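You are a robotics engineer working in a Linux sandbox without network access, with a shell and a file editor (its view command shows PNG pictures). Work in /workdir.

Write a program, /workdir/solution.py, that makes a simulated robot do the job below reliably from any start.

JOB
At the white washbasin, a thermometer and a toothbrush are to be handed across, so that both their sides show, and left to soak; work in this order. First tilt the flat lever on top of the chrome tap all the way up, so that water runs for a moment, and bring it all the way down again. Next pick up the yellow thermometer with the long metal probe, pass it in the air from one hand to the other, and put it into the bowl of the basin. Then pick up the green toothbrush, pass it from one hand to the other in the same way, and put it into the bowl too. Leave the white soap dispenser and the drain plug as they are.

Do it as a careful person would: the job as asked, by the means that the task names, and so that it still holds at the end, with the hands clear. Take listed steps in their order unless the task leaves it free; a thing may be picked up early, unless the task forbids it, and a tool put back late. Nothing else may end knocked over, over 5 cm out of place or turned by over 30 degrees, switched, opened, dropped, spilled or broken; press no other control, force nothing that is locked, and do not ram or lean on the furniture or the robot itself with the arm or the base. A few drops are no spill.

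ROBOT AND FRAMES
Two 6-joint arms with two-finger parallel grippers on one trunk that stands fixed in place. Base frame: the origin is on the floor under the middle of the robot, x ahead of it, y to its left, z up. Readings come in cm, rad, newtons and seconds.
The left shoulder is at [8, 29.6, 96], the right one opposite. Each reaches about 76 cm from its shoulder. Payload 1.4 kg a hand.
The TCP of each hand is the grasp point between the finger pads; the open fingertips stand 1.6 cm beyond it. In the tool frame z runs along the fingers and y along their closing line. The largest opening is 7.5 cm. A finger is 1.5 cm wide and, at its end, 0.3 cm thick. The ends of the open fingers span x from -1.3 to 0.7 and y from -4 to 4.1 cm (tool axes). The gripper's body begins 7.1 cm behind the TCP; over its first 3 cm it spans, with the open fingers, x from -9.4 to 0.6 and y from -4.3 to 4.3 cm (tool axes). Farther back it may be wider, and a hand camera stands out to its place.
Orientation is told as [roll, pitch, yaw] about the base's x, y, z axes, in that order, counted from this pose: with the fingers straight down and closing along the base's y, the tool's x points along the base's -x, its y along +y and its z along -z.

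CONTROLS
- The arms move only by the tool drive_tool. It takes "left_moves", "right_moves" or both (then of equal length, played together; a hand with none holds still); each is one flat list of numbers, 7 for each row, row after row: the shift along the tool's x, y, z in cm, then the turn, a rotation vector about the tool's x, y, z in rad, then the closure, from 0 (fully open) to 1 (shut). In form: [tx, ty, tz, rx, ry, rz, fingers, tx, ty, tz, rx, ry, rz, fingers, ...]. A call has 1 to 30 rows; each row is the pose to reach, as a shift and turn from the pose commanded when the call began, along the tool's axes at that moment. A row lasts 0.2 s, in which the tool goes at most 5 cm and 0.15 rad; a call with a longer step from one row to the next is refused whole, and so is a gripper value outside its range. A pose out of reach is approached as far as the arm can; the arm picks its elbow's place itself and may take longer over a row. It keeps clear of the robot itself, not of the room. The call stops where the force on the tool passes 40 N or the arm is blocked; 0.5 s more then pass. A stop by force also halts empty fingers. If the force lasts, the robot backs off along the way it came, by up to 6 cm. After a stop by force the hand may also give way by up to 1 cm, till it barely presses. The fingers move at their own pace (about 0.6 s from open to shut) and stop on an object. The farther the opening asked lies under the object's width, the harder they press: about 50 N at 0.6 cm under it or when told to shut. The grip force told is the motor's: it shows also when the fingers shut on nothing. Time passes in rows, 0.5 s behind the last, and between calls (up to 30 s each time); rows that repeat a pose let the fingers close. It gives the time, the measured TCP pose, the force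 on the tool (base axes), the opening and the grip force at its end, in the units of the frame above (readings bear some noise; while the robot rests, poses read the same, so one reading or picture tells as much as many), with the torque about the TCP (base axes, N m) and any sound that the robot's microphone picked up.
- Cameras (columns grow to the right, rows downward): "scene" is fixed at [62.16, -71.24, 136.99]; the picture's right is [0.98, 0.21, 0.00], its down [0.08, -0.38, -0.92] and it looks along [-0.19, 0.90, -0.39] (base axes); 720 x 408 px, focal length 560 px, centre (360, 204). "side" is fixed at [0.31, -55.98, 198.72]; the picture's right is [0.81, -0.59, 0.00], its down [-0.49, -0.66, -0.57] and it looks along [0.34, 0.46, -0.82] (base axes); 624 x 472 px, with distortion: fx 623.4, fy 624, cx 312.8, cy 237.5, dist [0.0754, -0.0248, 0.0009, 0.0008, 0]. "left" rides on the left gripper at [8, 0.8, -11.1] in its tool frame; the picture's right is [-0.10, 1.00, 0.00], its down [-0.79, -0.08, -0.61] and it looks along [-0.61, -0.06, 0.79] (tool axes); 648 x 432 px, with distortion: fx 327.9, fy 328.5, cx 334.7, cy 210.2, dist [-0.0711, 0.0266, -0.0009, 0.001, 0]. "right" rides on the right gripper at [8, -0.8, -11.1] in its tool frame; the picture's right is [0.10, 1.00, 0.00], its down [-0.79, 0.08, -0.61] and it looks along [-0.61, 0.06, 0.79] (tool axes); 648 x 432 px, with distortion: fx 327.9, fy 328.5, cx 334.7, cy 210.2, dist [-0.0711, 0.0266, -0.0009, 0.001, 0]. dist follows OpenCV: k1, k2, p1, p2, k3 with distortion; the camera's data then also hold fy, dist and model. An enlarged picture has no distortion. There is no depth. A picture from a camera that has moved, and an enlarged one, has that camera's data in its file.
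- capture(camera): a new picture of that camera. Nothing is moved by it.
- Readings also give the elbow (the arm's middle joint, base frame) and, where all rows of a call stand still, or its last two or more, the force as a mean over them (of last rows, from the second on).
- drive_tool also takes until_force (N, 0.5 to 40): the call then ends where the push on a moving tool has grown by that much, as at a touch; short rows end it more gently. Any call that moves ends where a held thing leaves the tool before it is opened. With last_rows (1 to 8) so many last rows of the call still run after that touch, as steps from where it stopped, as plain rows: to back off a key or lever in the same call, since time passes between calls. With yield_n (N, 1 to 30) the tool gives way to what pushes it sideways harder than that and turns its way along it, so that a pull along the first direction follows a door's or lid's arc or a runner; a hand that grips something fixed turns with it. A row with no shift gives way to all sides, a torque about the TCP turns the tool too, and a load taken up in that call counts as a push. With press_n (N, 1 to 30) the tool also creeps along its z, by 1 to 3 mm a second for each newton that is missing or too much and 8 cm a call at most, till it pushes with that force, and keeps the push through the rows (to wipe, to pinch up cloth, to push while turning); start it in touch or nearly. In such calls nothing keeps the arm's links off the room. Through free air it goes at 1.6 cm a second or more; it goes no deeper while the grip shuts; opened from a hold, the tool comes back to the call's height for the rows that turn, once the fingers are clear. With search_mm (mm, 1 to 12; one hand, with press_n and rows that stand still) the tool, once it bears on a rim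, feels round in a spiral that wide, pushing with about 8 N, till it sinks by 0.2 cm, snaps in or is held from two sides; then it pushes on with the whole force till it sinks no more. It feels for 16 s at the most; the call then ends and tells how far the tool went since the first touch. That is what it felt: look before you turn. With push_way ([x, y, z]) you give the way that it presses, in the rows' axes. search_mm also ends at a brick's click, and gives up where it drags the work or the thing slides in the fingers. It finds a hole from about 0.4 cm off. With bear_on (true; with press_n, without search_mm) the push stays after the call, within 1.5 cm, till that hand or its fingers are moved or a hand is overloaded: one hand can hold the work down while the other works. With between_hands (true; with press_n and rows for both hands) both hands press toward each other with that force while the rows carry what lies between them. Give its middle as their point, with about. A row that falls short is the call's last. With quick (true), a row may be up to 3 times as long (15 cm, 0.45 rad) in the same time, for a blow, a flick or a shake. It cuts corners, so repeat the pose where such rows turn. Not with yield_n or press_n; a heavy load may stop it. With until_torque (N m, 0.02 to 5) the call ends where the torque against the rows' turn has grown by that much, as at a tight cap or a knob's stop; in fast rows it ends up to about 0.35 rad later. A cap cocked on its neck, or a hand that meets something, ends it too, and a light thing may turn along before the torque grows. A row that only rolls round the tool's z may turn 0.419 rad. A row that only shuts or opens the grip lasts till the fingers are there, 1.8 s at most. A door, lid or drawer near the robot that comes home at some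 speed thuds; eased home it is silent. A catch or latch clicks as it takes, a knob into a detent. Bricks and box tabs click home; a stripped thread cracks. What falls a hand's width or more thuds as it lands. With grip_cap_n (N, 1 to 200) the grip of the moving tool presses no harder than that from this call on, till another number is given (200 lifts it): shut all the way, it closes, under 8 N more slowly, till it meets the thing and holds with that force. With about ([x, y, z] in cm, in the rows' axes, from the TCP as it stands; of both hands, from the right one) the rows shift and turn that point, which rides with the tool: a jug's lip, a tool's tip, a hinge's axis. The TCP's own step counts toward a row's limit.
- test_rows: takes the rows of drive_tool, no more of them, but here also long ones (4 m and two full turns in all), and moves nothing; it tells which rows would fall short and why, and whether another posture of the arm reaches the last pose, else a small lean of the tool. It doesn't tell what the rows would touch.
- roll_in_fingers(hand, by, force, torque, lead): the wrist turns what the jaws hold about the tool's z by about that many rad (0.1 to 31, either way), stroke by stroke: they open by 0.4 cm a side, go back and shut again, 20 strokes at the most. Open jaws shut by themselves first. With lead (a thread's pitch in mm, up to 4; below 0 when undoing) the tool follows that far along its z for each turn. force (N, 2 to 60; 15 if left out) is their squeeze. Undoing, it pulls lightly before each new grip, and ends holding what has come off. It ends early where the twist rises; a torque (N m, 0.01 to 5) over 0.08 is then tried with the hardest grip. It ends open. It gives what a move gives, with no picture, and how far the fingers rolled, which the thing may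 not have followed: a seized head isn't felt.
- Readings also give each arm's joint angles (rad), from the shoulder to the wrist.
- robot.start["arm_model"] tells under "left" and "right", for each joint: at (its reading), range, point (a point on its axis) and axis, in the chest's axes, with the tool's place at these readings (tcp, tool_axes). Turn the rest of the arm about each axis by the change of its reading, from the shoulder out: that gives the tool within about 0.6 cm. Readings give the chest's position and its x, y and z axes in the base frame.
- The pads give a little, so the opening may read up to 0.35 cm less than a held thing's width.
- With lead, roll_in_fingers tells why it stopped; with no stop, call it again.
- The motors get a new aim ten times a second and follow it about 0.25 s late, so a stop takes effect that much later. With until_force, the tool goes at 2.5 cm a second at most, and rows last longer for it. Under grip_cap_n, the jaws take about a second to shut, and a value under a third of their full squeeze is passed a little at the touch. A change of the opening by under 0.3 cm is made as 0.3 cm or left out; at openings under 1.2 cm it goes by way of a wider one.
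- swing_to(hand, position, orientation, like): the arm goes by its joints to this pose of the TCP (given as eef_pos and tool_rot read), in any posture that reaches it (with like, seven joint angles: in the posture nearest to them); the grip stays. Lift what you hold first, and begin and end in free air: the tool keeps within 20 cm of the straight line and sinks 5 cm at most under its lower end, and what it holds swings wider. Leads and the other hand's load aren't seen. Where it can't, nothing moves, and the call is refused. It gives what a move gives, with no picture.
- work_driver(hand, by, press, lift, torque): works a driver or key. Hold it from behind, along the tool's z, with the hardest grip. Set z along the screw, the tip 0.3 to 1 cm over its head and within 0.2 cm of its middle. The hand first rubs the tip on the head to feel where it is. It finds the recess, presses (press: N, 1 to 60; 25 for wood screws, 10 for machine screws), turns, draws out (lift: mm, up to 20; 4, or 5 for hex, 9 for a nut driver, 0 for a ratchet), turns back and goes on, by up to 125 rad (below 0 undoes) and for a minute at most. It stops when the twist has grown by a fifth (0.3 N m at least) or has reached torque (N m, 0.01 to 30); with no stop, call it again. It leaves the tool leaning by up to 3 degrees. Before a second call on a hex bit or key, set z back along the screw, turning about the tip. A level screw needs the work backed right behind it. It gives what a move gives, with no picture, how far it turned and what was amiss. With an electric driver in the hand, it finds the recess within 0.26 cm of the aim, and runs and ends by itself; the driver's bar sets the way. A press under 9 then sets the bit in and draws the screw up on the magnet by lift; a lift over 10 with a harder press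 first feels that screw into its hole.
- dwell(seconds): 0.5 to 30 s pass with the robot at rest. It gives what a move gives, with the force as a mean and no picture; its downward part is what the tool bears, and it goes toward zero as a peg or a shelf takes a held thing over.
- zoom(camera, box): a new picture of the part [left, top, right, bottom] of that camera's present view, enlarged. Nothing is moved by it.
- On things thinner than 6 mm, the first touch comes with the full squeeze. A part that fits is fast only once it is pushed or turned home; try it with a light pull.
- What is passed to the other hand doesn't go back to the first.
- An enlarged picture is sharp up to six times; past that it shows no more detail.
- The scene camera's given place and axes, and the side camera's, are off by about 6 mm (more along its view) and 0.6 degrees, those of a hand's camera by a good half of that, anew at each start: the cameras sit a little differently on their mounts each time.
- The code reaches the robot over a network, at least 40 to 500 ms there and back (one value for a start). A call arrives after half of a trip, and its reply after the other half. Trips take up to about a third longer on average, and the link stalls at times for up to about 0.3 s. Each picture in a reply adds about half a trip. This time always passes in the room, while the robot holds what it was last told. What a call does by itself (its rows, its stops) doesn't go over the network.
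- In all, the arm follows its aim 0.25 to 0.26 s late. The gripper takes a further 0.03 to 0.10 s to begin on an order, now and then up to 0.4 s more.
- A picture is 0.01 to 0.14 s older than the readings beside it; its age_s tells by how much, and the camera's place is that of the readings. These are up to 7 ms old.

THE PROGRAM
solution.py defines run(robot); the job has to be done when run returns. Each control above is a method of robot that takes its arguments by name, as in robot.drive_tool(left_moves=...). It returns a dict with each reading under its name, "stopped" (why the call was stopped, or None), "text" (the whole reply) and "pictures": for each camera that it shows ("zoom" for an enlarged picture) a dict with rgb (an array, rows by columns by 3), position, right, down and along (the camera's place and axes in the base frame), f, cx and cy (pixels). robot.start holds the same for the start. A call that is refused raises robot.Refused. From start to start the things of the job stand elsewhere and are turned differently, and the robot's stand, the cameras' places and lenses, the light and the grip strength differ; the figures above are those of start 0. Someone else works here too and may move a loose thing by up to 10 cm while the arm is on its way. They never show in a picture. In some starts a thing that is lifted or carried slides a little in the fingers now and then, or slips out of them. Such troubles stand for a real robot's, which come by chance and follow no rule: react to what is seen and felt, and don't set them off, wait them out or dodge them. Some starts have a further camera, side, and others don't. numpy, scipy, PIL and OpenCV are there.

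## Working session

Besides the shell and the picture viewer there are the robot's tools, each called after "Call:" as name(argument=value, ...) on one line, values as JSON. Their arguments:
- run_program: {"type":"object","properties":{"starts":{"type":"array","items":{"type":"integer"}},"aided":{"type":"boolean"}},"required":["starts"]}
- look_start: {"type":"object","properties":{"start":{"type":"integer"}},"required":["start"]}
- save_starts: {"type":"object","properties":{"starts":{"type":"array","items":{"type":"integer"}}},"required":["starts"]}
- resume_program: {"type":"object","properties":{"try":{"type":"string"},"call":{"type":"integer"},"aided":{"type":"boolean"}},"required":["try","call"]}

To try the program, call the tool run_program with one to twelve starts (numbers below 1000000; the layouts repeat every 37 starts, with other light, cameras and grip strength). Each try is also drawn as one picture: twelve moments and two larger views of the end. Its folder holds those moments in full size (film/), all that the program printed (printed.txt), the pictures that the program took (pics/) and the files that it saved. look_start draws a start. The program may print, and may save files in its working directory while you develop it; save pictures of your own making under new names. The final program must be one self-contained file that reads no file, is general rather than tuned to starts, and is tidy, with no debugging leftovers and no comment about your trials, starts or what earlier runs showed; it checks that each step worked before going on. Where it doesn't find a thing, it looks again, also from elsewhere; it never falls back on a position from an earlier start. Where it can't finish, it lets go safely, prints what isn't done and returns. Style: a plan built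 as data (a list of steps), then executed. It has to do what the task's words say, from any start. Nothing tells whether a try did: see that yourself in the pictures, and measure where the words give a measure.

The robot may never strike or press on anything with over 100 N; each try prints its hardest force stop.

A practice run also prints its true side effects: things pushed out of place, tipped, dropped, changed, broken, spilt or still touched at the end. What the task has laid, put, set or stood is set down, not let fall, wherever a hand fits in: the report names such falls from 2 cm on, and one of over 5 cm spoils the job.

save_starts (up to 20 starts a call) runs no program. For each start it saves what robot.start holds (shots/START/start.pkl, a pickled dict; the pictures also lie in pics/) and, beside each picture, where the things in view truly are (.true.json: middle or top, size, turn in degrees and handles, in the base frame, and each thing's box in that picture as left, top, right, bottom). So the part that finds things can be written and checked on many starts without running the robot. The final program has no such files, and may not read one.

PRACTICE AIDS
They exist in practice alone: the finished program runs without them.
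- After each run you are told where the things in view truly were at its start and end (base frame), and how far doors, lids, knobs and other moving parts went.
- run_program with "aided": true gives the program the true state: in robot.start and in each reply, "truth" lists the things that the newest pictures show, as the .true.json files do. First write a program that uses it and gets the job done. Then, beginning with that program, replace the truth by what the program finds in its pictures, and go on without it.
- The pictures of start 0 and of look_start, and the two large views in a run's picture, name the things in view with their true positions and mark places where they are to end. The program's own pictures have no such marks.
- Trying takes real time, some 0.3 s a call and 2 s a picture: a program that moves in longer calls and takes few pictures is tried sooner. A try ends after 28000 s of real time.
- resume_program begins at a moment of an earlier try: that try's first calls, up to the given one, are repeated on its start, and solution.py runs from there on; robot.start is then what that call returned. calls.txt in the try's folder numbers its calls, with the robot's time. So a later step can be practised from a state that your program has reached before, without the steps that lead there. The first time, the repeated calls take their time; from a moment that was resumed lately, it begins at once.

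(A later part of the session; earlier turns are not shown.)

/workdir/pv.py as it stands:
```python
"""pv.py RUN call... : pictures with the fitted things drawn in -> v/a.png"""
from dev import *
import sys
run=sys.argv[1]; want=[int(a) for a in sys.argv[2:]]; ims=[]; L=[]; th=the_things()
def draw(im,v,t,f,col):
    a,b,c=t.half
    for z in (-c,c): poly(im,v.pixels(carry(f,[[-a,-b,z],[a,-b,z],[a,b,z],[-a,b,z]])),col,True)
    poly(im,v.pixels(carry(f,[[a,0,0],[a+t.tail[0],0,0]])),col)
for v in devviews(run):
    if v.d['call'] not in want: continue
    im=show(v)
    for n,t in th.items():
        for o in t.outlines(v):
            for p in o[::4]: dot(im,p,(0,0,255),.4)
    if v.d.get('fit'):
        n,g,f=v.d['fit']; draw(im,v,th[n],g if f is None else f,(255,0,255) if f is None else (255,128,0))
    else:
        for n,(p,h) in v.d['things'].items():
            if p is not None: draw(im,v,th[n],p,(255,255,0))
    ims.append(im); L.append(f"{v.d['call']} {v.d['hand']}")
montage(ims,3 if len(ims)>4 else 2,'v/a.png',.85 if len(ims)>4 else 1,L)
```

Call:
run_program(starts=[230,233,214,280,281,282,283,284], aided=true)

```text
start 230: the program ran to its end; ended at 162 s after 71 calls; force stops 0; side effects: none; picture: runs/026_start230/film.png
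truly, at the start (base frame, cm): basin tap lever middle [68.9, -1.8, 100.6], turned to -0.0 degrees (shut 0.0, open 28.0); bath thermometer middle [58.5, 12.2, 86.3], turned 135.0 degrees; washbasin middle [58.8, -12.4, 79.8], turned 45.0 degrees; toothbrush middle [55.1, 7.8, 86.6], turned 135.0 degrees; toilet roll middle [42.4, 24.7, 67.7], turned 45.0 degrees; flush plate small button middle [35.3, 40.1, 103.8], slid to -0.0 (shut 0.0, open 0.3); washstand upper drawer middle [50.3, -20.8, 67.9], slid to 0.0 (shut 0.0, open 26.0); pop-up plug middle [59.0, -14.5, 77.7], slid to 0.0 (shut 0.0, open 1.4); bath thermometer button middle [64.2, 6.5, 87.3], slid to -0.0 (shut 0.0, open 0.3); flush plate large button middle [28.5, 47.0, 103.8], slid to -0.0 (shut 0.0, open 0.3); basin tap collar middle [70.1, -0.6, 98.9], turned to -0.0 degrees (shut -45.0, open 45.0)
truly, at the end (base frame, cm): basin tap lever middle [68.9, -1.8, 100.6], turned to -0.0 degrees (shut 0.0, open 28.0); bath thermometer middle [52.6, -18.1, 76.8], turned 134.0 degrees; washbasin middle [58.8, -12.4, 79.8], turned 45.0 degrees; toothbrush middle [55.1, 7.8, 86.6], turned 135.0 degrees; flush plate small button middle [35.3, 40.1, 103.8], slid to -0.0 (shut 0.0, open 0.3); toilet roll middle [42.4, 24.7, 67.7], turned 45.0 degrees; bath thermometer button middle [58.2, -23.9, 76.2], slid to -0.0 (shut 0.0, open 0.3); pop-up plug middle [59.0, -14.5, 77.7], slid to 0.0 (shut 0.0, open 1.4); flush plate large button middle [28.5, 47.0, 103.8], slid to -0.0 (shut 0.0, open 0.3); basin tap collar middle [70.1, -0.6, 98.9], turned to -0.0 degrees (shut -45.0, open 45.0); washstand upper drawer middle [50.3, -20.8, 67.9], slid to 0.0 (shut 0.0, open 26.0); white hand soap dispenser pump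 middle [88.2, -15.4, 102.7], slid to -0.0 (shut 0.0, open 1.4); hand soap dispenser middle [87.4, -15.0, 92.9], turned 45.0 degrees
truly, parts that move: basin tap lever turns from 0 (shut) to 28 (open) degrees: -0 at the start, -0 to -0 on the way, -0 at the end; flush plate small button slides from 0 (shut) to 3 (open) mm: -0 at the start, -0 to -0 on the way, -0 at the end; washstand upper drawer slides from 0 (shut) to 260 (open) mm: 0 at the start, 0 to 0 on the way, 0 at the end; pop-up plug slides from 0 (shut) to 14 (open) mm: 0 at the start, 0 to 0 on the way, 0 at the end; bath thermometer button slides from 0 (shut) to 3 (open) mm: -0 at the start, -0 to -0 on the way, -0 at the end; flush plate large button slides from 0 (shut) to 3 (open) mm: -0 at the start, -0 to -0 on the way, -0 at the end; basin tap collar turns from -45 (shut) to 45 (open) degrees: -0 at the start, -0 to -0 on the way, -0 at the end; white hand soap dispenser pump slides from 0 (shut) to 14 (open) mm: -0 at the start, -0 to -0 on the way, -0 at the end

start 233: the program ran to its end; ended at 163 s after 63 calls; force stops 0; side effects: toothbrush green was dragged, not carried; picture: runs/026_start233/film.png
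truly, at the start (base frame, cm): basin tap lever middle [68.9, -1.8, 100.6], turned to -0.0 degrees (shut 0.0, open 28.0); bath thermometer middle [56.3, 16.0, 86.3], turned -46.0 degrees; washbasin middle [58.8, -12.4, 79.8], turned 45.0 degrees; toothbrush middle [56.3, 6.6, 86.6], turned 135.0 degrees; bath thermometer button middle [50.8, 21.8, 87.2], slid to -0.0 (shut 0.0, open 0.3); toilet roll middle [42.4, 24.7, 67.7], turned 45.0 degrees; flush plate small button middle [35.3, 40.1, 103.8], slid to -0.0 (shut 0.0, open 0.3); washstand upper drawer middle [50.3, -20.8, 67.9], slid to 0.0 (shut 0.0, open 26.0); pop-up plug middle [59.0, -14.5, 77.7], slid to 0.0 (shut 0.0, open 1.4); flush plate large button middle [28.5, 47.0, 103.8], slid to -0.0 (shut 0.0, open 0.3); basin tap collar middle [70.1, -0.6, 98.9], turned to -0.0 degrees (shut -45.0, open 45.0)
truly, at the end (base frame, cm): basin tap lever middle [68.9, -1.8, 100.6], turned to -0.0 degrees (shut 0.0, open 28.0); bath thermometer middle [50.8, -16.3, 76.6], turned -47.0 degrees; washbasin middle [58.8, -12.4, 79.8], turned 45.0 degrees; toothbrush middle [61.0, 7.6, 86.2], turned 132.0 degrees; flush plate small button middle [35.3, 40.1, 103.8], slid to -0.0 (shut 0.0, open 0.3); toilet roll middle [42.4, 24.7, 67.7], turned 45.0 degrees; flush plate large button middle [28.5, 47.0, 103.8], slid to -0.0 (shut 0.0, open 0.3); pop-up plug middle [59.0, -14.5, 77.2], slid to 0.41 (shut 0.0, open 1.4); basin tap collar middle [70.1, -0.6, 98.9], turned to -0.0 degrees (shut -45.0, open 45.0); washstand upper drawer middle [50.3, -20.8, 67.9], slid to 0.0 (shut 0.0, open 26.0); white hand soap dispenser pump middle [89.4, -16.8, 102.7], slid to -0.0 (shut 0.0, open 1.4)
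truly, parts that move: basin tap lever turns from 0 (shut) to 28 (open) degrees: -0 at the start, -0 to -0 on the way, -0 at the end; bath thermometer button slides from 0 (shut) to 3 (open) mm: -0 at the start, -0 to -0 on the way, -0 at the end; flush plate small button slides from 0 (shut) to 3 (open) mm: -0 at the start, -0 to -0 on the way, -0 at the end; washstand upper drawer slides from 0 (shut) to 260 (open) mm: 0 at the start, 0 to 0 on the way, 0 at the end; pop-up plug slides from 0 (shut) to 14 (open) mm: 0 at the start, 0 to 4.1 on the way, 4.1 at the end; flush plate large button slides from 0 (shut) to 3 (open) mm: -0 at the start, -0 to -0 on the way, -0 at the end; basin tap collar turns from -45 (shut) to 45 (open) degrees: -0 at the start, -0 to -0 on the way, -0 at the end; white hand soap dispenser pump slides from 0 (shut) to 14 (open) mm: -0 at the start, -0 to -0 on the way, -0 at the end

start 214: the program ran to its end; ended at 414 s after 126 calls; force stops 0; side effects: thermometer was dropped, not set down; bath thermometer was let fall 10 cm into its place; picture: runs/026_start214/film.png
truly, at the start (base frame, cm): basin tap lever middle [65.4, 1.8, 100.6], turned to -0.0 degrees (shut 0.0, open 28.0); bath thermometer middle [55.2, 15.5, 86.3], turned 135.0 degrees; washbasin middle [55.2, -8.9, 79.8], turned 45.0 degrees; toothbrush middle [51.8, 11.1, 86.6], turned 135.0 degrees; toilet roll middle [38.9, 28.3, 67.7], turned 45.0 degrees; bath thermometer button middle [60.9, 9.8, 87.3], slid to -0.0 (shut 0.0, open 0.3); washstand upper drawer middle [46.8, -17.2, 67.9], slid to 0.0 (shut 0.0, open 26.0); pop-up plug middle [55.5, -11.0, 77.7], slid to 0.0 (shut 0.0, open 1.4); flush plate small button middle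 [31.8, 43.7, 103.8], slid to -0.0 (shut 0.0, open 0.3); flush plate large button middle [24.9, 50.5, 103.8], slid to -0.0 (shut 0.0, open 0.3); basin tap collar middle [66.6, 3.0, 98.9], turned to -0.0 degrees (shut -45.0, open 45.0)
truly, at the end (base frame, cm): basin tap lever middle [65.4, 1.8, 100.6], turned to -0.0 degrees (shut 0.0, open 28.0); bath thermometer middle [45.3, -5.0, 77.3], turned 171.0 degrees; washbasin middle [55.2, -8.9, 79.8], turned 45.0 degrees; toothbrush middle [51.8, 11.1, 86.6], turned 135.0 degrees; flush plate small button middle [31.8, 43.7, 103.8], slid to -0.0 (shut 0.0, open 0.3); toilet roll middle [38.9, 28.3, 67.7], turned 45.0 degrees; flush plate large button middle [24.9, 50.5, 103.8], slid to -0.0 (shut 0.0, open 0.3); pop-up plug middle [55.5, -11.0, 77.6], slid to 0.02 (shut 0.0, open 1.4); bath thermometer button middle [53.1, -7.2, 76.9], slid to -0.0 (shut 0.0, open 0.3); basin tap collar middle [66.6, 3.0, 98.9], turned to -0.0 degrees (shut -45.0, open 45.0); washstand upper drawer middle [46.8, -17.2, 67.9], slid to 0.0 (shut 0.0, open 26.0); white hand soap dispenser pump middle [84.9, -12.1, 102.7], slid to -0.0 (shut 0.0, open 1.4); hand soap dispenser middle [84.1, -11.7, 92.9], turned 45.0 degrees
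truly, parts that move: basin tap lever turns from 0 (shut) to 28 (open) degrees: -0 at the start, -0 to -0 on the way, -0 at the end; bath thermometer button slides from 0 (shut) to 3 (open) mm: -0 at the start, -0 to -0 on the way, -0 at the end; washstand upper drawer slides from 0 (shut) to 260 (open) mm: 0 at the start, 0 to 0 on the way, 0 at the end; pop-up plug slides from 0 (shut) to 14 (open) mm: 0 at the start, 0 to 0.2 on the way, 0.2 at the end; flush plate small button slides from 0 (shut) to 3 (open) mm: -0 at the start, -0 to -0 on the way, -0 at the end; flush plate large button slides from 0 (shut) to 3 (open) mm: -0 at the start, -0 to -0 on the way, -0 at the end; basin tap collar turns from -45 (shut) to 45 (open) degrees: -0 at the start, -0 to -0 on the way, -0 at the end; white hand soap dispenser pump slides from 0 (shut) to 14 (open) mm: -0 at the start, -0 to -0 on the way, -0 at the end
Not done: handing the thermometer across into the bowl, taking the hands away (the thermometer couldn't be picked up).

start 280: the program ran to its end; ended at 450 s after 136 calls; force stops 0; side effects: thermometer was dropped, not set down; bath thermometer was let fall 11 cm into its place; picture: runs/026_start280/film.png
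truly, at the start (base frame, cm): basin tap lever middle [68.9, -1.8, 100.6], turned to -0.0 degrees (shut 0.0, open 28.0); bath thermometer middle [60.9, 9.8, 86.3], turned 135.0 degrees; washbasin middle [58.8, -12.4, 79.8], turned 45.0 degrees; toothbrush middle [57.5, 5.4, 86.6], turned 135.0 degrees; toilet roll middle [42.4, 24.7, 67.7], turned 45.0 degrees; flush plate small button middle [35.3, 40.1, 103.8], slid to -0.0 (shut 0.0, open 0.3); washstand upper drawer middle [50.3, -20.8, 67.9], slid to 0.0 (shut 0.0, open 26.0); pop-up plug middle [59.0, -14.5, 77.7], slid to 0.0 (shut 0.0, open 1.4); flush plate large button middle [28.5, 47.0, 103.8], slid to -0.0 (shut 0.0, open 0.3); bath thermometer button middle [66.6, 4.1, 87.3], slid to -0.0 (shut 0.0, open 0.3); basin tap collar middle [70.1, -0.6, 98.9], turned to -0.0 degrees (shut -45.0, open 45.0)
truly, at the end (base frame, cm): basin tap lever middle [68.9, -1.8, 100.6], turned to -0.0 degrees (shut 0.0, open 28.0); bath thermometer middle [47.6, -8.9, 77.4], turned 164.0 degrees; washbasin middle [58.8, -12.4, 79.8], turned 45.0 degrees; toothbrush middle [57.5, 5.4, 86.6], turned 135.0 degrees; flush plate small button middle [35.3, 40.1, 103.8], slid to -0.0 (shut 0.0, open 0.3); toilet roll middle [42.4, 24.7, 67.7], turned 45.0 degrees; flush plate large button middle [28.5, 47.0, 103.8], slid to -0.0 (shut 0.0, open 0.3); pop-up plug middle [59.0, -14.5, 77.7], slid to 0.0 (shut 0.0, open 1.4); bath thermometer button middle [55.0, -12.0, 76.9], slid to -0.0 (shut 0.0, open 0.3); basin tap collar middle [70.1, -0.6, 98.9], turned to -0.0 degrees (shut -45.0, open 45.0); washstand upper drawer middle [50.3, -20.8, 67.9], slid to 0.0 (shut 0.0, open 26.0); white hand soap dispenser pump middle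 [90.7, -18.4, 102.7], slid to -0.0 (shut 0.0, open 1.4)
truly, parts that move: basin tap lever turns from 0 (shut) to 28 (open) degrees: -0 at the start, -0 to -0 on the way, -0 at the end; flush plate small button slides from 0 (shut) to 3 (open) mm: -0 at the start, -0 to -0 on the way, -0 at the end; washstand upper drawer slides from 0 (shut) to 260 (open) mm: 0 at the start, 0 to 0 on the way, 0 at the end; pop-up plug slides from 0 (shut) to 14 (open) mm: 0 at the start, 0 to 0 on the way, 0 at the end; flush plate large button slides from 0 (shut) to 3 (open) mm: -0 at the start, -0 to -0 on the way, -0 at the end; bath thermometer button slides from 0 (shut) to 3 (open) mm: -0 at the start, -0 to -0 on the way, -0 at the end; basin tap collar turns from -45 (shut) to 45 (open) degrees: -0 at the start, -0 to -0 on the way, -0 at the end; white hand soap dispenser pump slides from 0 (shut) to 14 (open) mm: -0 at the start, -0 to -0 on the way, -0 at the end
Not done: handing the thermometer across into the bowl, taking the hands away (the thermometer couldn't be picked up).

start 281: the program ran to its end; ended at 281 s after 77 calls; force stops 0; side effects: thermometer was dropped, not set down; bath thermometer was let fall 9 cm into its place; picture: runs/026_start281/film.png
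truly, at the start (base frame, cm): basin tap lever middle [68.9, -1.8, 100.6], turned to -0.0 degrees (shut 0.0, open 28.0); bath thermometer middle [60.1, 12.0, 86.3], turned -36.0 degrees; washbasin middle [58.8, -12.4, 79.8], turned 45.0 degrees; toothbrush middle [53.1, 11.0, 86.6], turned -44.0 degrees; bath thermometer button middle [53.6, 16.7, 87.3], slid to -0.0 (shut 0.0, open 0.3); toilet roll middle [42.4, 24.7, 67.7], turned 45.0 degrees; flush plate small button middle [35.3, 40.1, 103.8], slid to -0.0 (shut 0.0, open 0.3); washstand upper drawer middle [50.3, -20.8, 67.9], slid to 0.0 (shut 0.0, open 26.0); pop-up plug middle [59.0, -14.5, 77.7], slid to 0.0 (shut 0.0, open 1.4); flush plate large button middle [28.5, 47.0, 103.8], slid to -0.0 (shut 0.0, open 0.3); basin tap collar middle [70.1, -0.6, 98.9], turned to -0.0 degrees (shut -45.0, open 45.0)
truly, at the end (base frame, cm): basin tap lever middle [68.9, -1.8, 100.6], turned to -0.0 degrees (shut 0.0, open 28.0); bath thermometer middle [63.5, -12.8, 77.2], turned -35.0 degrees; washbasin middle [58.8, -12.4, 79.8], turned 45.0 degrees; toothbrush middle [53.1, 11.0, 86.6], turned -44.0 degrees; flush plate small button middle [35.3, 40.1, 103.8], slid to -0.0 (shut 0.0, open 0.3); toilet roll middle [42.4, 24.7, 67.7], turned 45.0 degrees; flush plate large button middle [28.5, 47.0, 103.8], slid to -0.0 (shut 0.0, open 0.3); pop-up plug middle [59.0, -14.5, 77.3], slid to 0.4 (shut 0.0, open 1.4); basin tap collar middle [70.1, -0.6, 98.9], turned to -0.0 degrees (shut -45.0, open 45.0); bath thermometer button middle [56.4, -9.0, 77.0], slid to -0.0 (shut 0.0, open 0.3); washstand upper drawer middle [50.3, -20.8, 67.9], slid to 0.0 (shut 0.0, open 26.0); white hand soap dispenser pump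 middle [88.8, -16.1, 102.7], slid to -0.0 (shut 0.0, open 1.4); hand soap dispenser middle [88.0, -15.6, 92.9], turned 45.0 degrees
truly, parts that move: basin tap lever turns from 0 (shut) to 28 (open) degrees: -0 at the start, -0 to -0 on the way, -0 at the end; bath thermometer button slides from 0 (shut) to 3 (open) mm: -0 at the start, -0 to -0 on the way, -0 at the end; flush plate small button slides from 0 (shut) to 3 (open) mm: -0 at the start, -0 to -0 on the way, -0 at the end; washstand upper drawer slides from 0 (shut) to 260 (open) mm: 0 at the start, 0 to 0 on the way, 0 at the end; pop-up plug slides from 0 (shut) to 14 (open) mm: 0 at the start, 0 to 4 on the way, 4 at the end; flush plate large button slides from 0 (shut) to 3 (open) mm: -0 at the start, -0 to -0 on the way, -0 at the end; basin tap collar turns from -45 (shut) to 45 (open) degrees: -0 at the start, -0 to -0 on the way, -0 at the end; white hand soap dispenser pump slides from 0 (shut) to 14 (open) mm: -0 at the start, -0 to -0 on the way, -0 at the end
Not done: handing the thermometer across into the bowl, taking the hands away (no hand can get at the thermometer).

start 282: the program ran to its end; ended at 152 s after 67 calls; force stops 0; side effects: none; picture: runs/026_start282/film.png
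truly, at the start (base frame, cm): basin tap lever middle [65.4, 1.8, 100.6], turned to -0.0 degrees (shut 0.0, open 28.0); bath thermometer middle [56.0, 12.0, 86.4], turned -48.0 degrees; washbasin middle [55.2, -8.9, 79.8], turned 45.0 degrees; toothbrush middle [42.2, 16.1, 86.5], turned 50.0 degrees; bath thermometer button middle [50.7, 18.0, 87.3], slid to -0.0 (shut 0.0, open 0.3); toilet roll middle [38.9, 28.3, 67.7], turned 45.0 degrees; washstand upper drawer middle [46.8, -17.2, 67.9], slid to 0.0 (shut 0.0, open 26.0); flush plate small button middle [31.8, 43.7, 103.8], slid to -0.0 (shut 0.0, open 0.3); pop-up plug middle [55.5, -11.0, 77.7], slid to 0.0 (shut 0.0, open 1.4); flush plate large button middle [24.9, 50.5, 103.8], slid to -0.0 (shut 0.0, open 0.3); basin tap collar middle [66.6, 3.0, 98.9], turned to -0.0 degrees (shut -45.0, open 45.0)
truly, at the end (base frame, cm): basin tap lever middle [65.4, 1.8, 100.6], turned to -0.0 degrees (shut 0.0, open 28.0); bath thermometer middle [50.3, -16.6, 76.6], turned -39.0 degrees; washbasin middle [55.2, -8.9, 79.8], turned 45.0 degrees; toothbrush middle [42.2, 16.1, 86.5], turned 50.0 degrees; flush plate small button middle [31.8, 43.7, 103.8], slid to -0.0 (shut 0.0, open 0.3); flush plate large button middle [24.9, 50.5, 103.8], slid to -0.0 (shut 0.0, open 0.3); pop-up plug middle [55.5, -11.0, 77.6], slid to 0.08 (shut 0.0, open 1.4); basin tap collar middle [66.6, 3.0, 98.9], turned to -0.0 degrees (shut -45.0, open 45.0); washstand upper drawer middle [46.8, -17.2, 67.9], slid to 0.0 (shut 0.0, open 26.0); white hand soap dispenser pump middle [80.9, -8.1, 102.7], slid to -0.0 (shut 0.0, open 1.4); hand soap dispenser middle [80.1, -7.7, 92.9], turned 45.0 degrees
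truly, parts that move: basin tap lever turns from 0 (shut) to 28 (open) degrees: -0 at the start, -0 to -0 on the way, -0 at the end; bath thermometer button slides from 0 (shut) to 3 (open) mm: -0 at the start, -0 to -0 on the way, -0 at the end; washstand upper drawer slides from 0 (shut) to 260 (open) mm: 0 at the start, 0 to 0 on the way, 0 at the end; flush plate small button slides from 0 (shut) to 3 (open) mm: -0 at the start, -0 to -0 on the way, -0 at the end; pop-up plug slides from 0 (shut) to 14 (open) mm: 0 at the start, 0 to 0.8 on the way, 0.8 at the end; flush plate large button slides from 0 (shut) to 3 (open) mm: -0 at the start, -0 to -0 on the way, -0 at the end; basin tap collar turns from -45 (shut) to 45 (open) degrees: -0 at the start, -0 to -0 on the way, -0 at the end; white hand soap dispenser pump slides from 0 (shut) to 14 (open) mm: -0 at the start, -0 to -0 on the way, -0 at the end

start 283: the program ran to its end; ended at 157 s after 67 calls; force stops 0; side effects: none; picture: runs/026_start283/film.png
truly, at the start (base frame, cm): basin tap lever middle [65.4, 1.8, 100.6], turned to -0.0 degrees (shut 0.0, open 28.0); bath thermometer middle [54.7, 17.4, 86.3], turned 152.0 degrees; washbasin middle [55.2, -8.9, 79.8], turned 45.0 degrees; toothbrush middle [51.2, 11.7, 86.6], turned 135.0 degrees; toilet roll middle [38.9, 28.3, 67.7], turned 45.0 degrees; bath thermometer button middle [61.8, 13.6, 87.2], slid to -0.0 (shut 0.0, open 0.3); washstand upper drawer middle [46.8, -17.2, 67.9], slid to 0.0 (shut 0.0, open 26.0); flush plate small button middle [31.8, 43.7, 103.8], slid to -0.0 (shut 0.0, open 0.3); pop-up plug middle [55.5, -11.0, 77.7], slid to 0.0 (shut 0.0, open 1.4); flush plate large button middle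 [24.9, 50.5, 103.8], slid to -0.0 (shut 0.0, open 0.3); basin tap collar middle [66.6, 3.0, 98.9], turned to -0.0 degrees (shut -45.0, open 45.0)
truly, at the end (base frame, cm): basin tap lever middle [65.4, 1.8, 100.6], turned to -0.0 degrees (shut 0.0, open 28.0); bath thermometer middle [48.7, -14.6, 76.8], turned 136.0 degrees; washbasin middle [55.2, -8.9, 79.8], turned 45.0 degrees; toothbrush middle [51.2, 11.7, 86.6], turned 135.0 degrees; flush plate small button middle [31.8, 43.7, 103.8], slid to -0.0 (shut 0.0, open 0.3); bath thermometer button middle [54.5, -20.2, 76.2], slid to -0.0 (shut 0.0, open 0.3); pop-up plug middle [55.5, -11.0, 77.7], slid to -0.0 (shut 0.0, open 1.4); flush plate large button middle [24.9, 50.5, 103.8], slid to -0.0 (shut 0.0, open 0.3); basin tap collar middle [66.6, 3.0, 98.9], turned to -0.0 degrees (shut -45.0, open 45.0); washstand upper drawer middle [46.8, -17.2, 67.9], slid to 0.0 (shut 0.0, open 26.0); white hand soap dispenser pump middle [84.3, -11.6, 102.7], slid to -0.0 (shut 0.0, open 1.4); hand soap dispenser middle [83.5, -11.1, 92.9], turned 45.0 degrees
truly, parts that move: basin tap lever turns from 0 (shut) to 28 (open) degrees: -0 at the start, -0 to -0 on the way, -0 at the end; bath thermometer button slides from 0 (shut) to 3 (open) mm: -0 at the start, -0 to -0 on the way, -0 at the end; washstand upper drawer slides from 0 (shut) to 260 (open) mm: 0 at the start, 0 to 0 on the way, 0 at the end; flush plate small button slides from 0 (shut) to 3 (open) mm: -0 at the start, -0 to -0 on the way, -0 at the end; pop-up plug slides from 0 (shut) to 14 (open) mm: 0 at the start, 0 to 0 on the way, -0 at the end; flush plate large button slides from 0 (shut) to 3 (open) mm: -0 at the start, -0 to -0 on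 the way, -0 at the end; basin tap collar turns from -45 (shut) to 45 (open) degrees: -0 at the start, -0 to -0 on the way, -0 at the end; white hand soap dispenser pump slides from 0 (shut) to 14 (open) mm: -0 at the start, -0 to -0 on the way, -0 at the end

start 284: the program ran to its end; ended at 176 s after 67 calls; force stops 0; side effects: none; picture: runs/026_start284/film.png
truly, at the start (base frame, cm): basin tap lever middle [68.9, -1.8, 100.6], turned to -0.0 degrees (shut 0.0, open 28.0); bath thermometer middle [60.3, 9.3, 86.4], turned -36.0 degrees; washbasin middle [58.8, -12.4, 79.8], turned 45.0 degrees; toothbrush middle [56.3, 6.7, 86.6], turned 135.0 degrees; bath thermometer button middle [53.8, 14.1, 87.3], slid to -0.0 (shut 0.0, open 0.3); toilet roll middle [42.4, 24.7, 67.7], turned 45.0 degrees; flush plate small button middle [35.3, 40.1, 103.8], slid to -0.0 (shut 0.0, open 0.3); washstand upper drawer middle [50.3, -20.8, 67.9], slid to 0.0 (shut 0.0, open 26.0); pop-up plug middle [59.0, -14.5, 77.7], slid to 0.0 (shut 0.0, open 1.4); flush plate large button middle [28.5, 47.0, 103.8], slid to -0.0 (shut 0.0, open 0.3); basin tap collar middle [70.1, -0.6, 98.9], turned to -0.0 degrees (shut -45.0, open 45.0)
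truly, at the end (base frame, cm): basin tap lever middle [68.9, -1.8, 100.6], turned to -0.0 degrees (shut 0.0, open 28.0); bath thermometer middle [52.8, -18.3, 76.8], turned -45.0 degrees; washbasin middle [58.8, -12.4, 79.8], turned 45.0 degrees; toothbrush middle [56.3, 6.7, 86.6], turned 135.0 degrees; flush plate small button middle [35.3, 40.1, 103.8], slid to -0.0 (shut 0.0, open 0.3); toilet roll middle [42.4, 24.7, 67.7], turned 45.0 degrees; bath thermometer button middle [47.1, -12.7, 76.2], slid to -0.0 (shut 0.0, open 0.3); flush plate large button middle [28.5, 47.0, 103.8], slid to -0.0 (shut 0.0, open 0.3); pop-up plug middle [59.0, -14.5, 77.7], slid to 0.0 (shut 0.0, open 1.4); basin tap collar middle [70.1, -0.6, 98.9], turned to -0.0 degrees (shut -45.0, open 45.0); washstand upper drawer middle [50.3, -20.8, 67.9], slid to 0.0 (shut 0.0, open 26.0); white hand soap dispenser pump middle [89.3, -16.7, 102.7], slid to -0.0 (shut 0.0, open 1.4); hand soap dispenser middle [88.5, -16.2, 92.9], turned 45.0 degrees
truly, parts that move: basin tap lever turns from 0 (shut) to 28 (open) degrees: -0 at the start, -0 to -0 on the way, -0 at the end; bath thermometer button slides from 0 (shut) to 3 (open) mm: -0 at the start, -0 to -0 on the way, -0 at the end; flush plate small button slides from 0 (shut) to 3 (open) mm: -0 at the start, -0 to -0 on the way, -0 at the end; washstand upper drawer slides from 0 (shut) to 260 (open) mm: 0 at the start, 0 to 0 on the way, 0 at the end; pop-up plug slides from 0 (shut) to 14 (open) mm: 0 at the start, 0 to 0 on the way, 0 at the end; flush plate large button slides from 0 (shut) to 3 (open) mm: -0 at the start, -0 to -0 on the way, -0 at the end; basin tap collar turns from -45 (shut) to 45 (open) degrees: -0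 at the start, -0 to -0 on the way, -0 at the end; white hand soap dispenser pump slides from 0 (shut) to 14 (open) mm: -0 at the start, -0 to -0 on the way, -0 at the end
```

```bash
cd /workdir; for s in 214 280 281; do echo "== $s"; awk '/DROP/{p=1} p' runs/026_start$s/dbg.txt | grep -vE "spot toothbrush|  grip|settle" | cut -c1-150 | head -42; done; grep -h DROP runs/026*/dbg.txt
```

```text
== 214
DROP at [-15.82   7.18  89.19] 19
  RAISED Setback('the thermometer slipped out of the fingers') 
STEP make_safe call 21 t 45.4
STEP pick_up thermometer call 23 t 50.6
  look 25 right 123456 65 at [-32.87   0.01 106.18] step [-0.03  0.05 -0.02] [ 0.  -0.1  0. ]
  look 27 left 0235 41 at [-9.12 34.93 95.89] step [-0.2  -0.11 -0.01] [-0.3 -0.   0. ]
    spot thermometer [-18.    4.9  77. ] 126 v0.2 err [-0.11 -0.26  0.01] yaw -1 tilt 96
  plan_pick 2.9s ('[2.5 0.1 0.8] x[ 0.84 -0.06 -0.54] z[-0.54 -0.09 -0.83]', np.float64(4.8))
  look 29 left 2 3 at [-20.42  10.07  82.83] step [-0.   -0.01  0.01] [ 0.  0. -0.]
    spot thermometer [-17.8   4.6  76.8] 129 v1.0 err [-0.16 -0.71 -1.06] yaw 2 tilt 96
  close_in left False
  plan_pick 4.2s ('[ 2.4 -0.7  1.2] x[ 0.86  0.06 -0.51] z[-0.49  0.38 -0.78]', np.float64(4.8))
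  look 31 left 02 9 at [-22.21   8.87  82.46] step [0.08 0.25 0.27] [ 0.4 -0.4 -0.4]
  close_in left False
  look 35 right 123456 63 at [-33.01   0.03 105.98] step [-0.04  0.1   0.03] [-0.2 -0.  -0.1]
  look 37 left 0235 41 at [-9.22 34.92 96.13] step [-0.16 -0.09 -0.11] [-0.2 -0.1  0.5]
    spot thermometer [-18.    4.1  76.5] 127 v0.2 err [-0.23 -1.05 -0.61] yaw -0 tilt 96
  plan_pick 3.0s ('[2.5 0.4 1.7] x[ 0.83  0.13 -0.54] z[-0.54 -0.09 -0.84]', np.float64(4.8))
  look 39 left 0 7 at [-20.14   9.74  83.23] step [ 0.04 -0.   -0.03] [ 0.  0. -0.]
  close_in left False
  look 43 right 123456 65 at [-33.01  -0.01 105.99] step [0.03 0.03 0.04] [-0.1  0.  -0.1]
  look 45 left 0235 39 at [-9.03 35.08 95.98] step [ 0.09  0.03 -0.07] [-0.2 -0.1 -0.2]
    spot thermometer [-17.9   5.4  77.3] 125 v0.2 err [-0.01  0.26  0.29] yaw -2 tilt 96
  plan_drag 0.8s ('[ 2.5  0.3 -0. ] x[ 0.84 -0.09 -0.54] z[-0.54 -0.15 -0.83]', 1.8)
  look 47 left 2 3 at [-21.08   9.71  82.92] step [0. 0. 0.] [0. 0. 0.]
    spot thermometer [-17.3   4.2  76.3] 126 v0.4 err [ 0.61 -1.01 -0.33] yaw -1 tilt 96
  close_in left False
  plan_pick 3.5s None
  plan_pick 4.0s None
  plan_drag 0.7s None
  plan_drag 0.7s None
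  RAISED Setback('no hand can get at the thermometer') 
STEP make_safe call 49 t 132.3
STEP pick_up thermometer call 49 t 132.3
  look 51 right 123456 65 at [-33.01  -0.05 105.95] step [ 0.01 -0.03  0.01] [0.1 0.  0.1]
  look 53 left 0235 41 at [-9.06 34.94 96.04] step [ 0.06 -0.06  0.02] [-0.   0.1 -0. ]
    spot thermometer [-17.9   5.3  77.2] 125 v0.1 err [0.02 0.16 0.26] yaw -2 tilt 96
  plan_pick 3.0s ('[ 2.5 -0.   0.5] x[ 0.84 -0.06 -0.54] z[-0.54 -0.09 -0.83]', np.float64(4.8))
  look 55 left 02 5 at [-20.28  10.14  83.05] step [0. 0. 0.] [0. 0. 0.]
    spot thermometer [-18.    5.4  77.2] 128 v0.9 err [-0.27  0.14 -0.41] yaw 1 tilt 96
  close_in left False
  plan_pick 4.7s ('[-1.2 -0.3  0.6] x[ 0.77  0.12 -0.62] z[-0.62  0.37 -0.69]', np.float64(3.8))
== 280
DROP at [-15.59   8.7   90.21] 21
   ! 22 None ['heard: thud']
  RAISED Setback('the thermometer slipped out of the fingers') 
STEP make_safe call 23 t 50.5
STEP pick_up thermometer call 25 t 56.6
  look 27 right 123456 63 at [-32.96   0.02 106.04] step [-0.01  0.02  0.04] [-0. -0. -0.]
  look 29 left 235 32 at [-9.   34.91 96.23] step [-0.09  0.02 -0.08] [-0.3 -0.3 -0.1]
    spot thermometer [-18.6   3.4  76.8] 113 v0.0 err [ 1.2  -2.01  0.05] yaw -6 tilt 92
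  plan_pick 3.3s ('[2.6 0.1 0.3] x[ 0.73  0.12 -0.67] z[-0.66 -0.1  -0.74]', np.float64(4.8))
  look 31 left 2 4 at [-21.32   8.32  82.64] step [-0.01 -0.01  0.01] [ 0.  0. -0.]
  close_in left False
  look 35 right 123456 63 at [-33.06   0.04 106.12] step [-0.03  0.05  0.  ] [-0.1 -0.  -0. ]
  look 37 left 0235 41 at [-9.25 35.04 95.83] step [ 0.04 -0.18  0.11] [-0.   0.1  0. ]
    spot thermometer [-19.7   5.3  76.9] -66 v0.1 err [ 4.16 -9.4  -1.14] yaw 175 tilt 92
  plan_pick 2.7s ('[-2.5  0.1  0.8] x[-0.84 -0.06 -0.54] z[ 0.54 -0.09 -0.83]', np.float64(4.8))
  look 39 left 02 9 at [-19.96  10.34  83.42] step [-0.19  0.7   0.14] [-0.7 -0.1 -0. ]
    spot thermometer [-19.6   4.4  76.1] 120 v0.1 err [-0.34 -1.22 -1.9 ] yaw 1 tilt 92
  close_in left False
  plan_pick 2.6s ('[-1.3 -0.7  1.2] x[ 0.77  0.12 -0.62] z[-0.62  0.37 -0.69]', np.float64(4.2))
  look 41 left 12 15 at [-21.67   6.61  82.26] step [-0.11  0.05 -0.04] [ 0.1  0.4 -0.1]
    spot thermometer [-19.6   4.6  76.8] 119 v0.5 err [-0.31 -1.   -0.81] yaw -0 tilt 92
  close_in left False
  plan_drag 0.5s ('[0.6 0.5 0.3] x[ 0.84 -0.17 -0.52] z[-0.54 -0.26 -0.8 ]', 1.8)
  look 43 left 12 16 at [-22.05   8.38  81.38] step [-0.   -0.16  0.14] [-0.1 -0.1  0.4]
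    spot thermometer [-18.    3.   75.9] 115 v0.4 err [ 1.77 -2.69 -3.31] yaw -4 tilt 92
  close_in left False
  plan_pick 3.5s None
  plan_pick 4.6s None
  plan_drag 0.8s None
  plan_drag 0.8s None
  RAISED Setback('no hand can get at the thermometer') 
STEP make_safe call 45 t 121.3
STEP pick_up thermometer call 45 t 121.3
  look 47 right 123456 58 at [-32.96  -0.11 105.89] step [ 0.   -0.16 -0.01] [0.3 0.  0.3]
  look 49 left 0235 40 at [-9.28 35.14 96.07] step [ 0.03 -0.14 -0.13] [ 0.1 -0.4 -0.2]
    spot thermometer [-19.5   5.1  76.9] 111 v0.0 err [ 0.42 -0.25  0.4 ] yaw -8 tilt 92
  plan_pick 4.8s ('[ 3.8 -0.   0. ] x[ 0.84 -0.06 -0.54] z[-0.54 -0.09 -0.83]', np.float64(4.8))
  look 51 left 02 16 at [-21.33  10.46  83.31] step [-0.03  0.33  0.12] [-0.2  0.   0. ]
  close_in left False
  look 55 right 123456 65 at [-33.05   0.12 105.8 ] step [0.02 0.01 0.02] [-0.1  0.1  0. ]
  look 57 left 0235 40 at [-9.28 35.18 96.03] step [ 0.04 -0.15 -0.07] [ 0.  -0.1  0. ]
    spot thermometer [-19.9   5.1  76.5] -62 v0.1 err [ 4.24 -9.49 -1.11] yaw 179 tilt 92
== 281
DROP at [-8.42 19.7  91.06] 21
  RAISED Setback('the thermometer slipped out of the fingers') 
STEP make_safe call 23 t 47.4
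STEP pick_up thermometer call 25 t 51.8
  look 27 right 123456 61 at [-32.86  -0.09 106.02] step [0.01 0.02 0.05] [-0.1 -0.  -0.1]
    spot thermometer [-14.    0.9  77.2] -79 v1.8 err [ 0.22 -0.14 -0.09] yaw 1 tilt 96
  plan_pick 3.4s ('[-4.  -0.3  0.7] x[-0.76  0.08 -0.64] z[ 0.63  0.32 -0.71]', np.float64(4.8))
  look 29 left 2 6 at [-17.79   8.01  82.4 ] step [-0.   -0.    0.01] [ 0.  0. -0.]
    spot thermometer [-13.9  -2.8  76.3] -93 v0.8 err [-0.83 -3.64  0.88] yaw -13 tilt 96
  close_in left False
  plan_pick 3.2s None
  plan_pick 3.0s None
  plan_drag 0.5s None
  plan_drag 0.5s None
  RAISED Setback('no hand can get at the thermometer') 
STEP make_safe call 31 t 78.6
STEP pick_up thermometer call 31 t 78.6
  look 33 right 123456 62 at [-32.95  -0.09 105.98] step [-0.   -0.   -0.03] [ 0.1 -0.1  0. ]
    spot thermometer [-14.    0.9  77.2] -79 v1.9 err [ 0.27 -0.11 -0.04] yaw 1 tilt 96
  plan_pick 3.1s ('[-4.  -0.1  0.6] x[-0.8   0.29 -0.52] z[ 0.58  0.16 -0.8 ]', np.float64(4.8))
  look 35 left 023 8 at [-15.35   7.64  82.71] step [0.09 0.72 0.53] [ 0.1  0.7 -0.4]
    spot thermometer [-14.1  -0.6  76.6] -89 v0.5 err [-0.77 -1.64  0.41] yaw -9 tilt 96
  close_in left False
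  plan_pick 2.0s None
  plan_pick 3.1s ('[-3.5  0.4  2.4] x[-0.9   0.22 -0.37] z[ 0.4   0.12 -0.91]', np.float64(3.8))
  look 39 right 2 7 at [-17.41   6.5   82.6 ] step [0.01 0.   0.  ] [ 0.  0. -0.]
    spot thermometer [-14.    0.9  77.3] -84 v1.0 err [-0.18 -0.19  0.81] yaw -4 tilt 96
  close_in right False
  plan_pick 2.9s ('[-2.5 -0.2  0.8] x[-0.84  0.1  -0.53] z[ 0.54  0.16 -0.82]', np.float64(4.2))
  look 43 left 02 12 at [-16.11   7.01  82.53] step [ 0.11 -0.02  0.04] [-0.1  0.2  0.1]
  close_in left False
  look 47 right 12345 52 at [-33.01  -0.04 106.09] step [ 0.09 -0.16 -0.06] [ 0.3 -0.   0.2]
    spot thermometer [-14.    0.9  77.1] -78 v1.8 err [ 0.37 -0.12 -0.24] yaw 2 tilt 96
  plan_drag 0.6s None
  plan_drag 0.6s None
  plan_pick 3.7s ('[-4.  -0.3  0.6] x[-0.76  0.04 -0.65] z[ 0.63  0.28 -0.72]', np.float64(4.8))
  look 49 left 02 11 at [-17.7    7.71  82.82] step [-0.14  0.07 -0.09] [-0.5  0.8  0.5]
  close_in left False
  look 53 right 123456 61 at [-32.94   0.06 106.06] step [0.06 0.03 0.01] [-0.1 -0.   0.1]
    spot thermometer [-14.    0.9  77.2] -77 v1.8 err [ 0.37 -0.15 -0.16] yaw 3 tilt 96
  plan_pick 4.9s ('[-4.  -0.3  0.5] x[-0.76  0.04 -0.65] z[ 0.63  0.28 -0.72]', np.float64(4.8))
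  look 55 left 02 14 at [-17.83   7.64  82.85] step [-0.07 -0.03 -0.04] [-0.  0.  0.]
DROP at [-15.82   7.18  89.19] 19
DROP at [-10.64   8.45  90.8 ] 21
DROP at [-17.99  18.34  94.11] 19
DROP at [-15.59   8.7   90.21] 21
DROP at [-8.42 19.7  91.06] 21
DROP at [-14.38   9.46  90.37] 21
DROP at [-12.47  14.27  91.64] 20
DROP at [-8.47 18.99 92.15] 19
```

```bash
cd /workdir; python3 pv.py runs/026_start214 27 29 31 47; cp v/a.png v/b.png; python3 pv.py runs/026_start281 27 29 35 39; cp v/a.png v/c.png; python3 pv.py runs/026_start280 27 29 31 41
```

```text
(no output)
```

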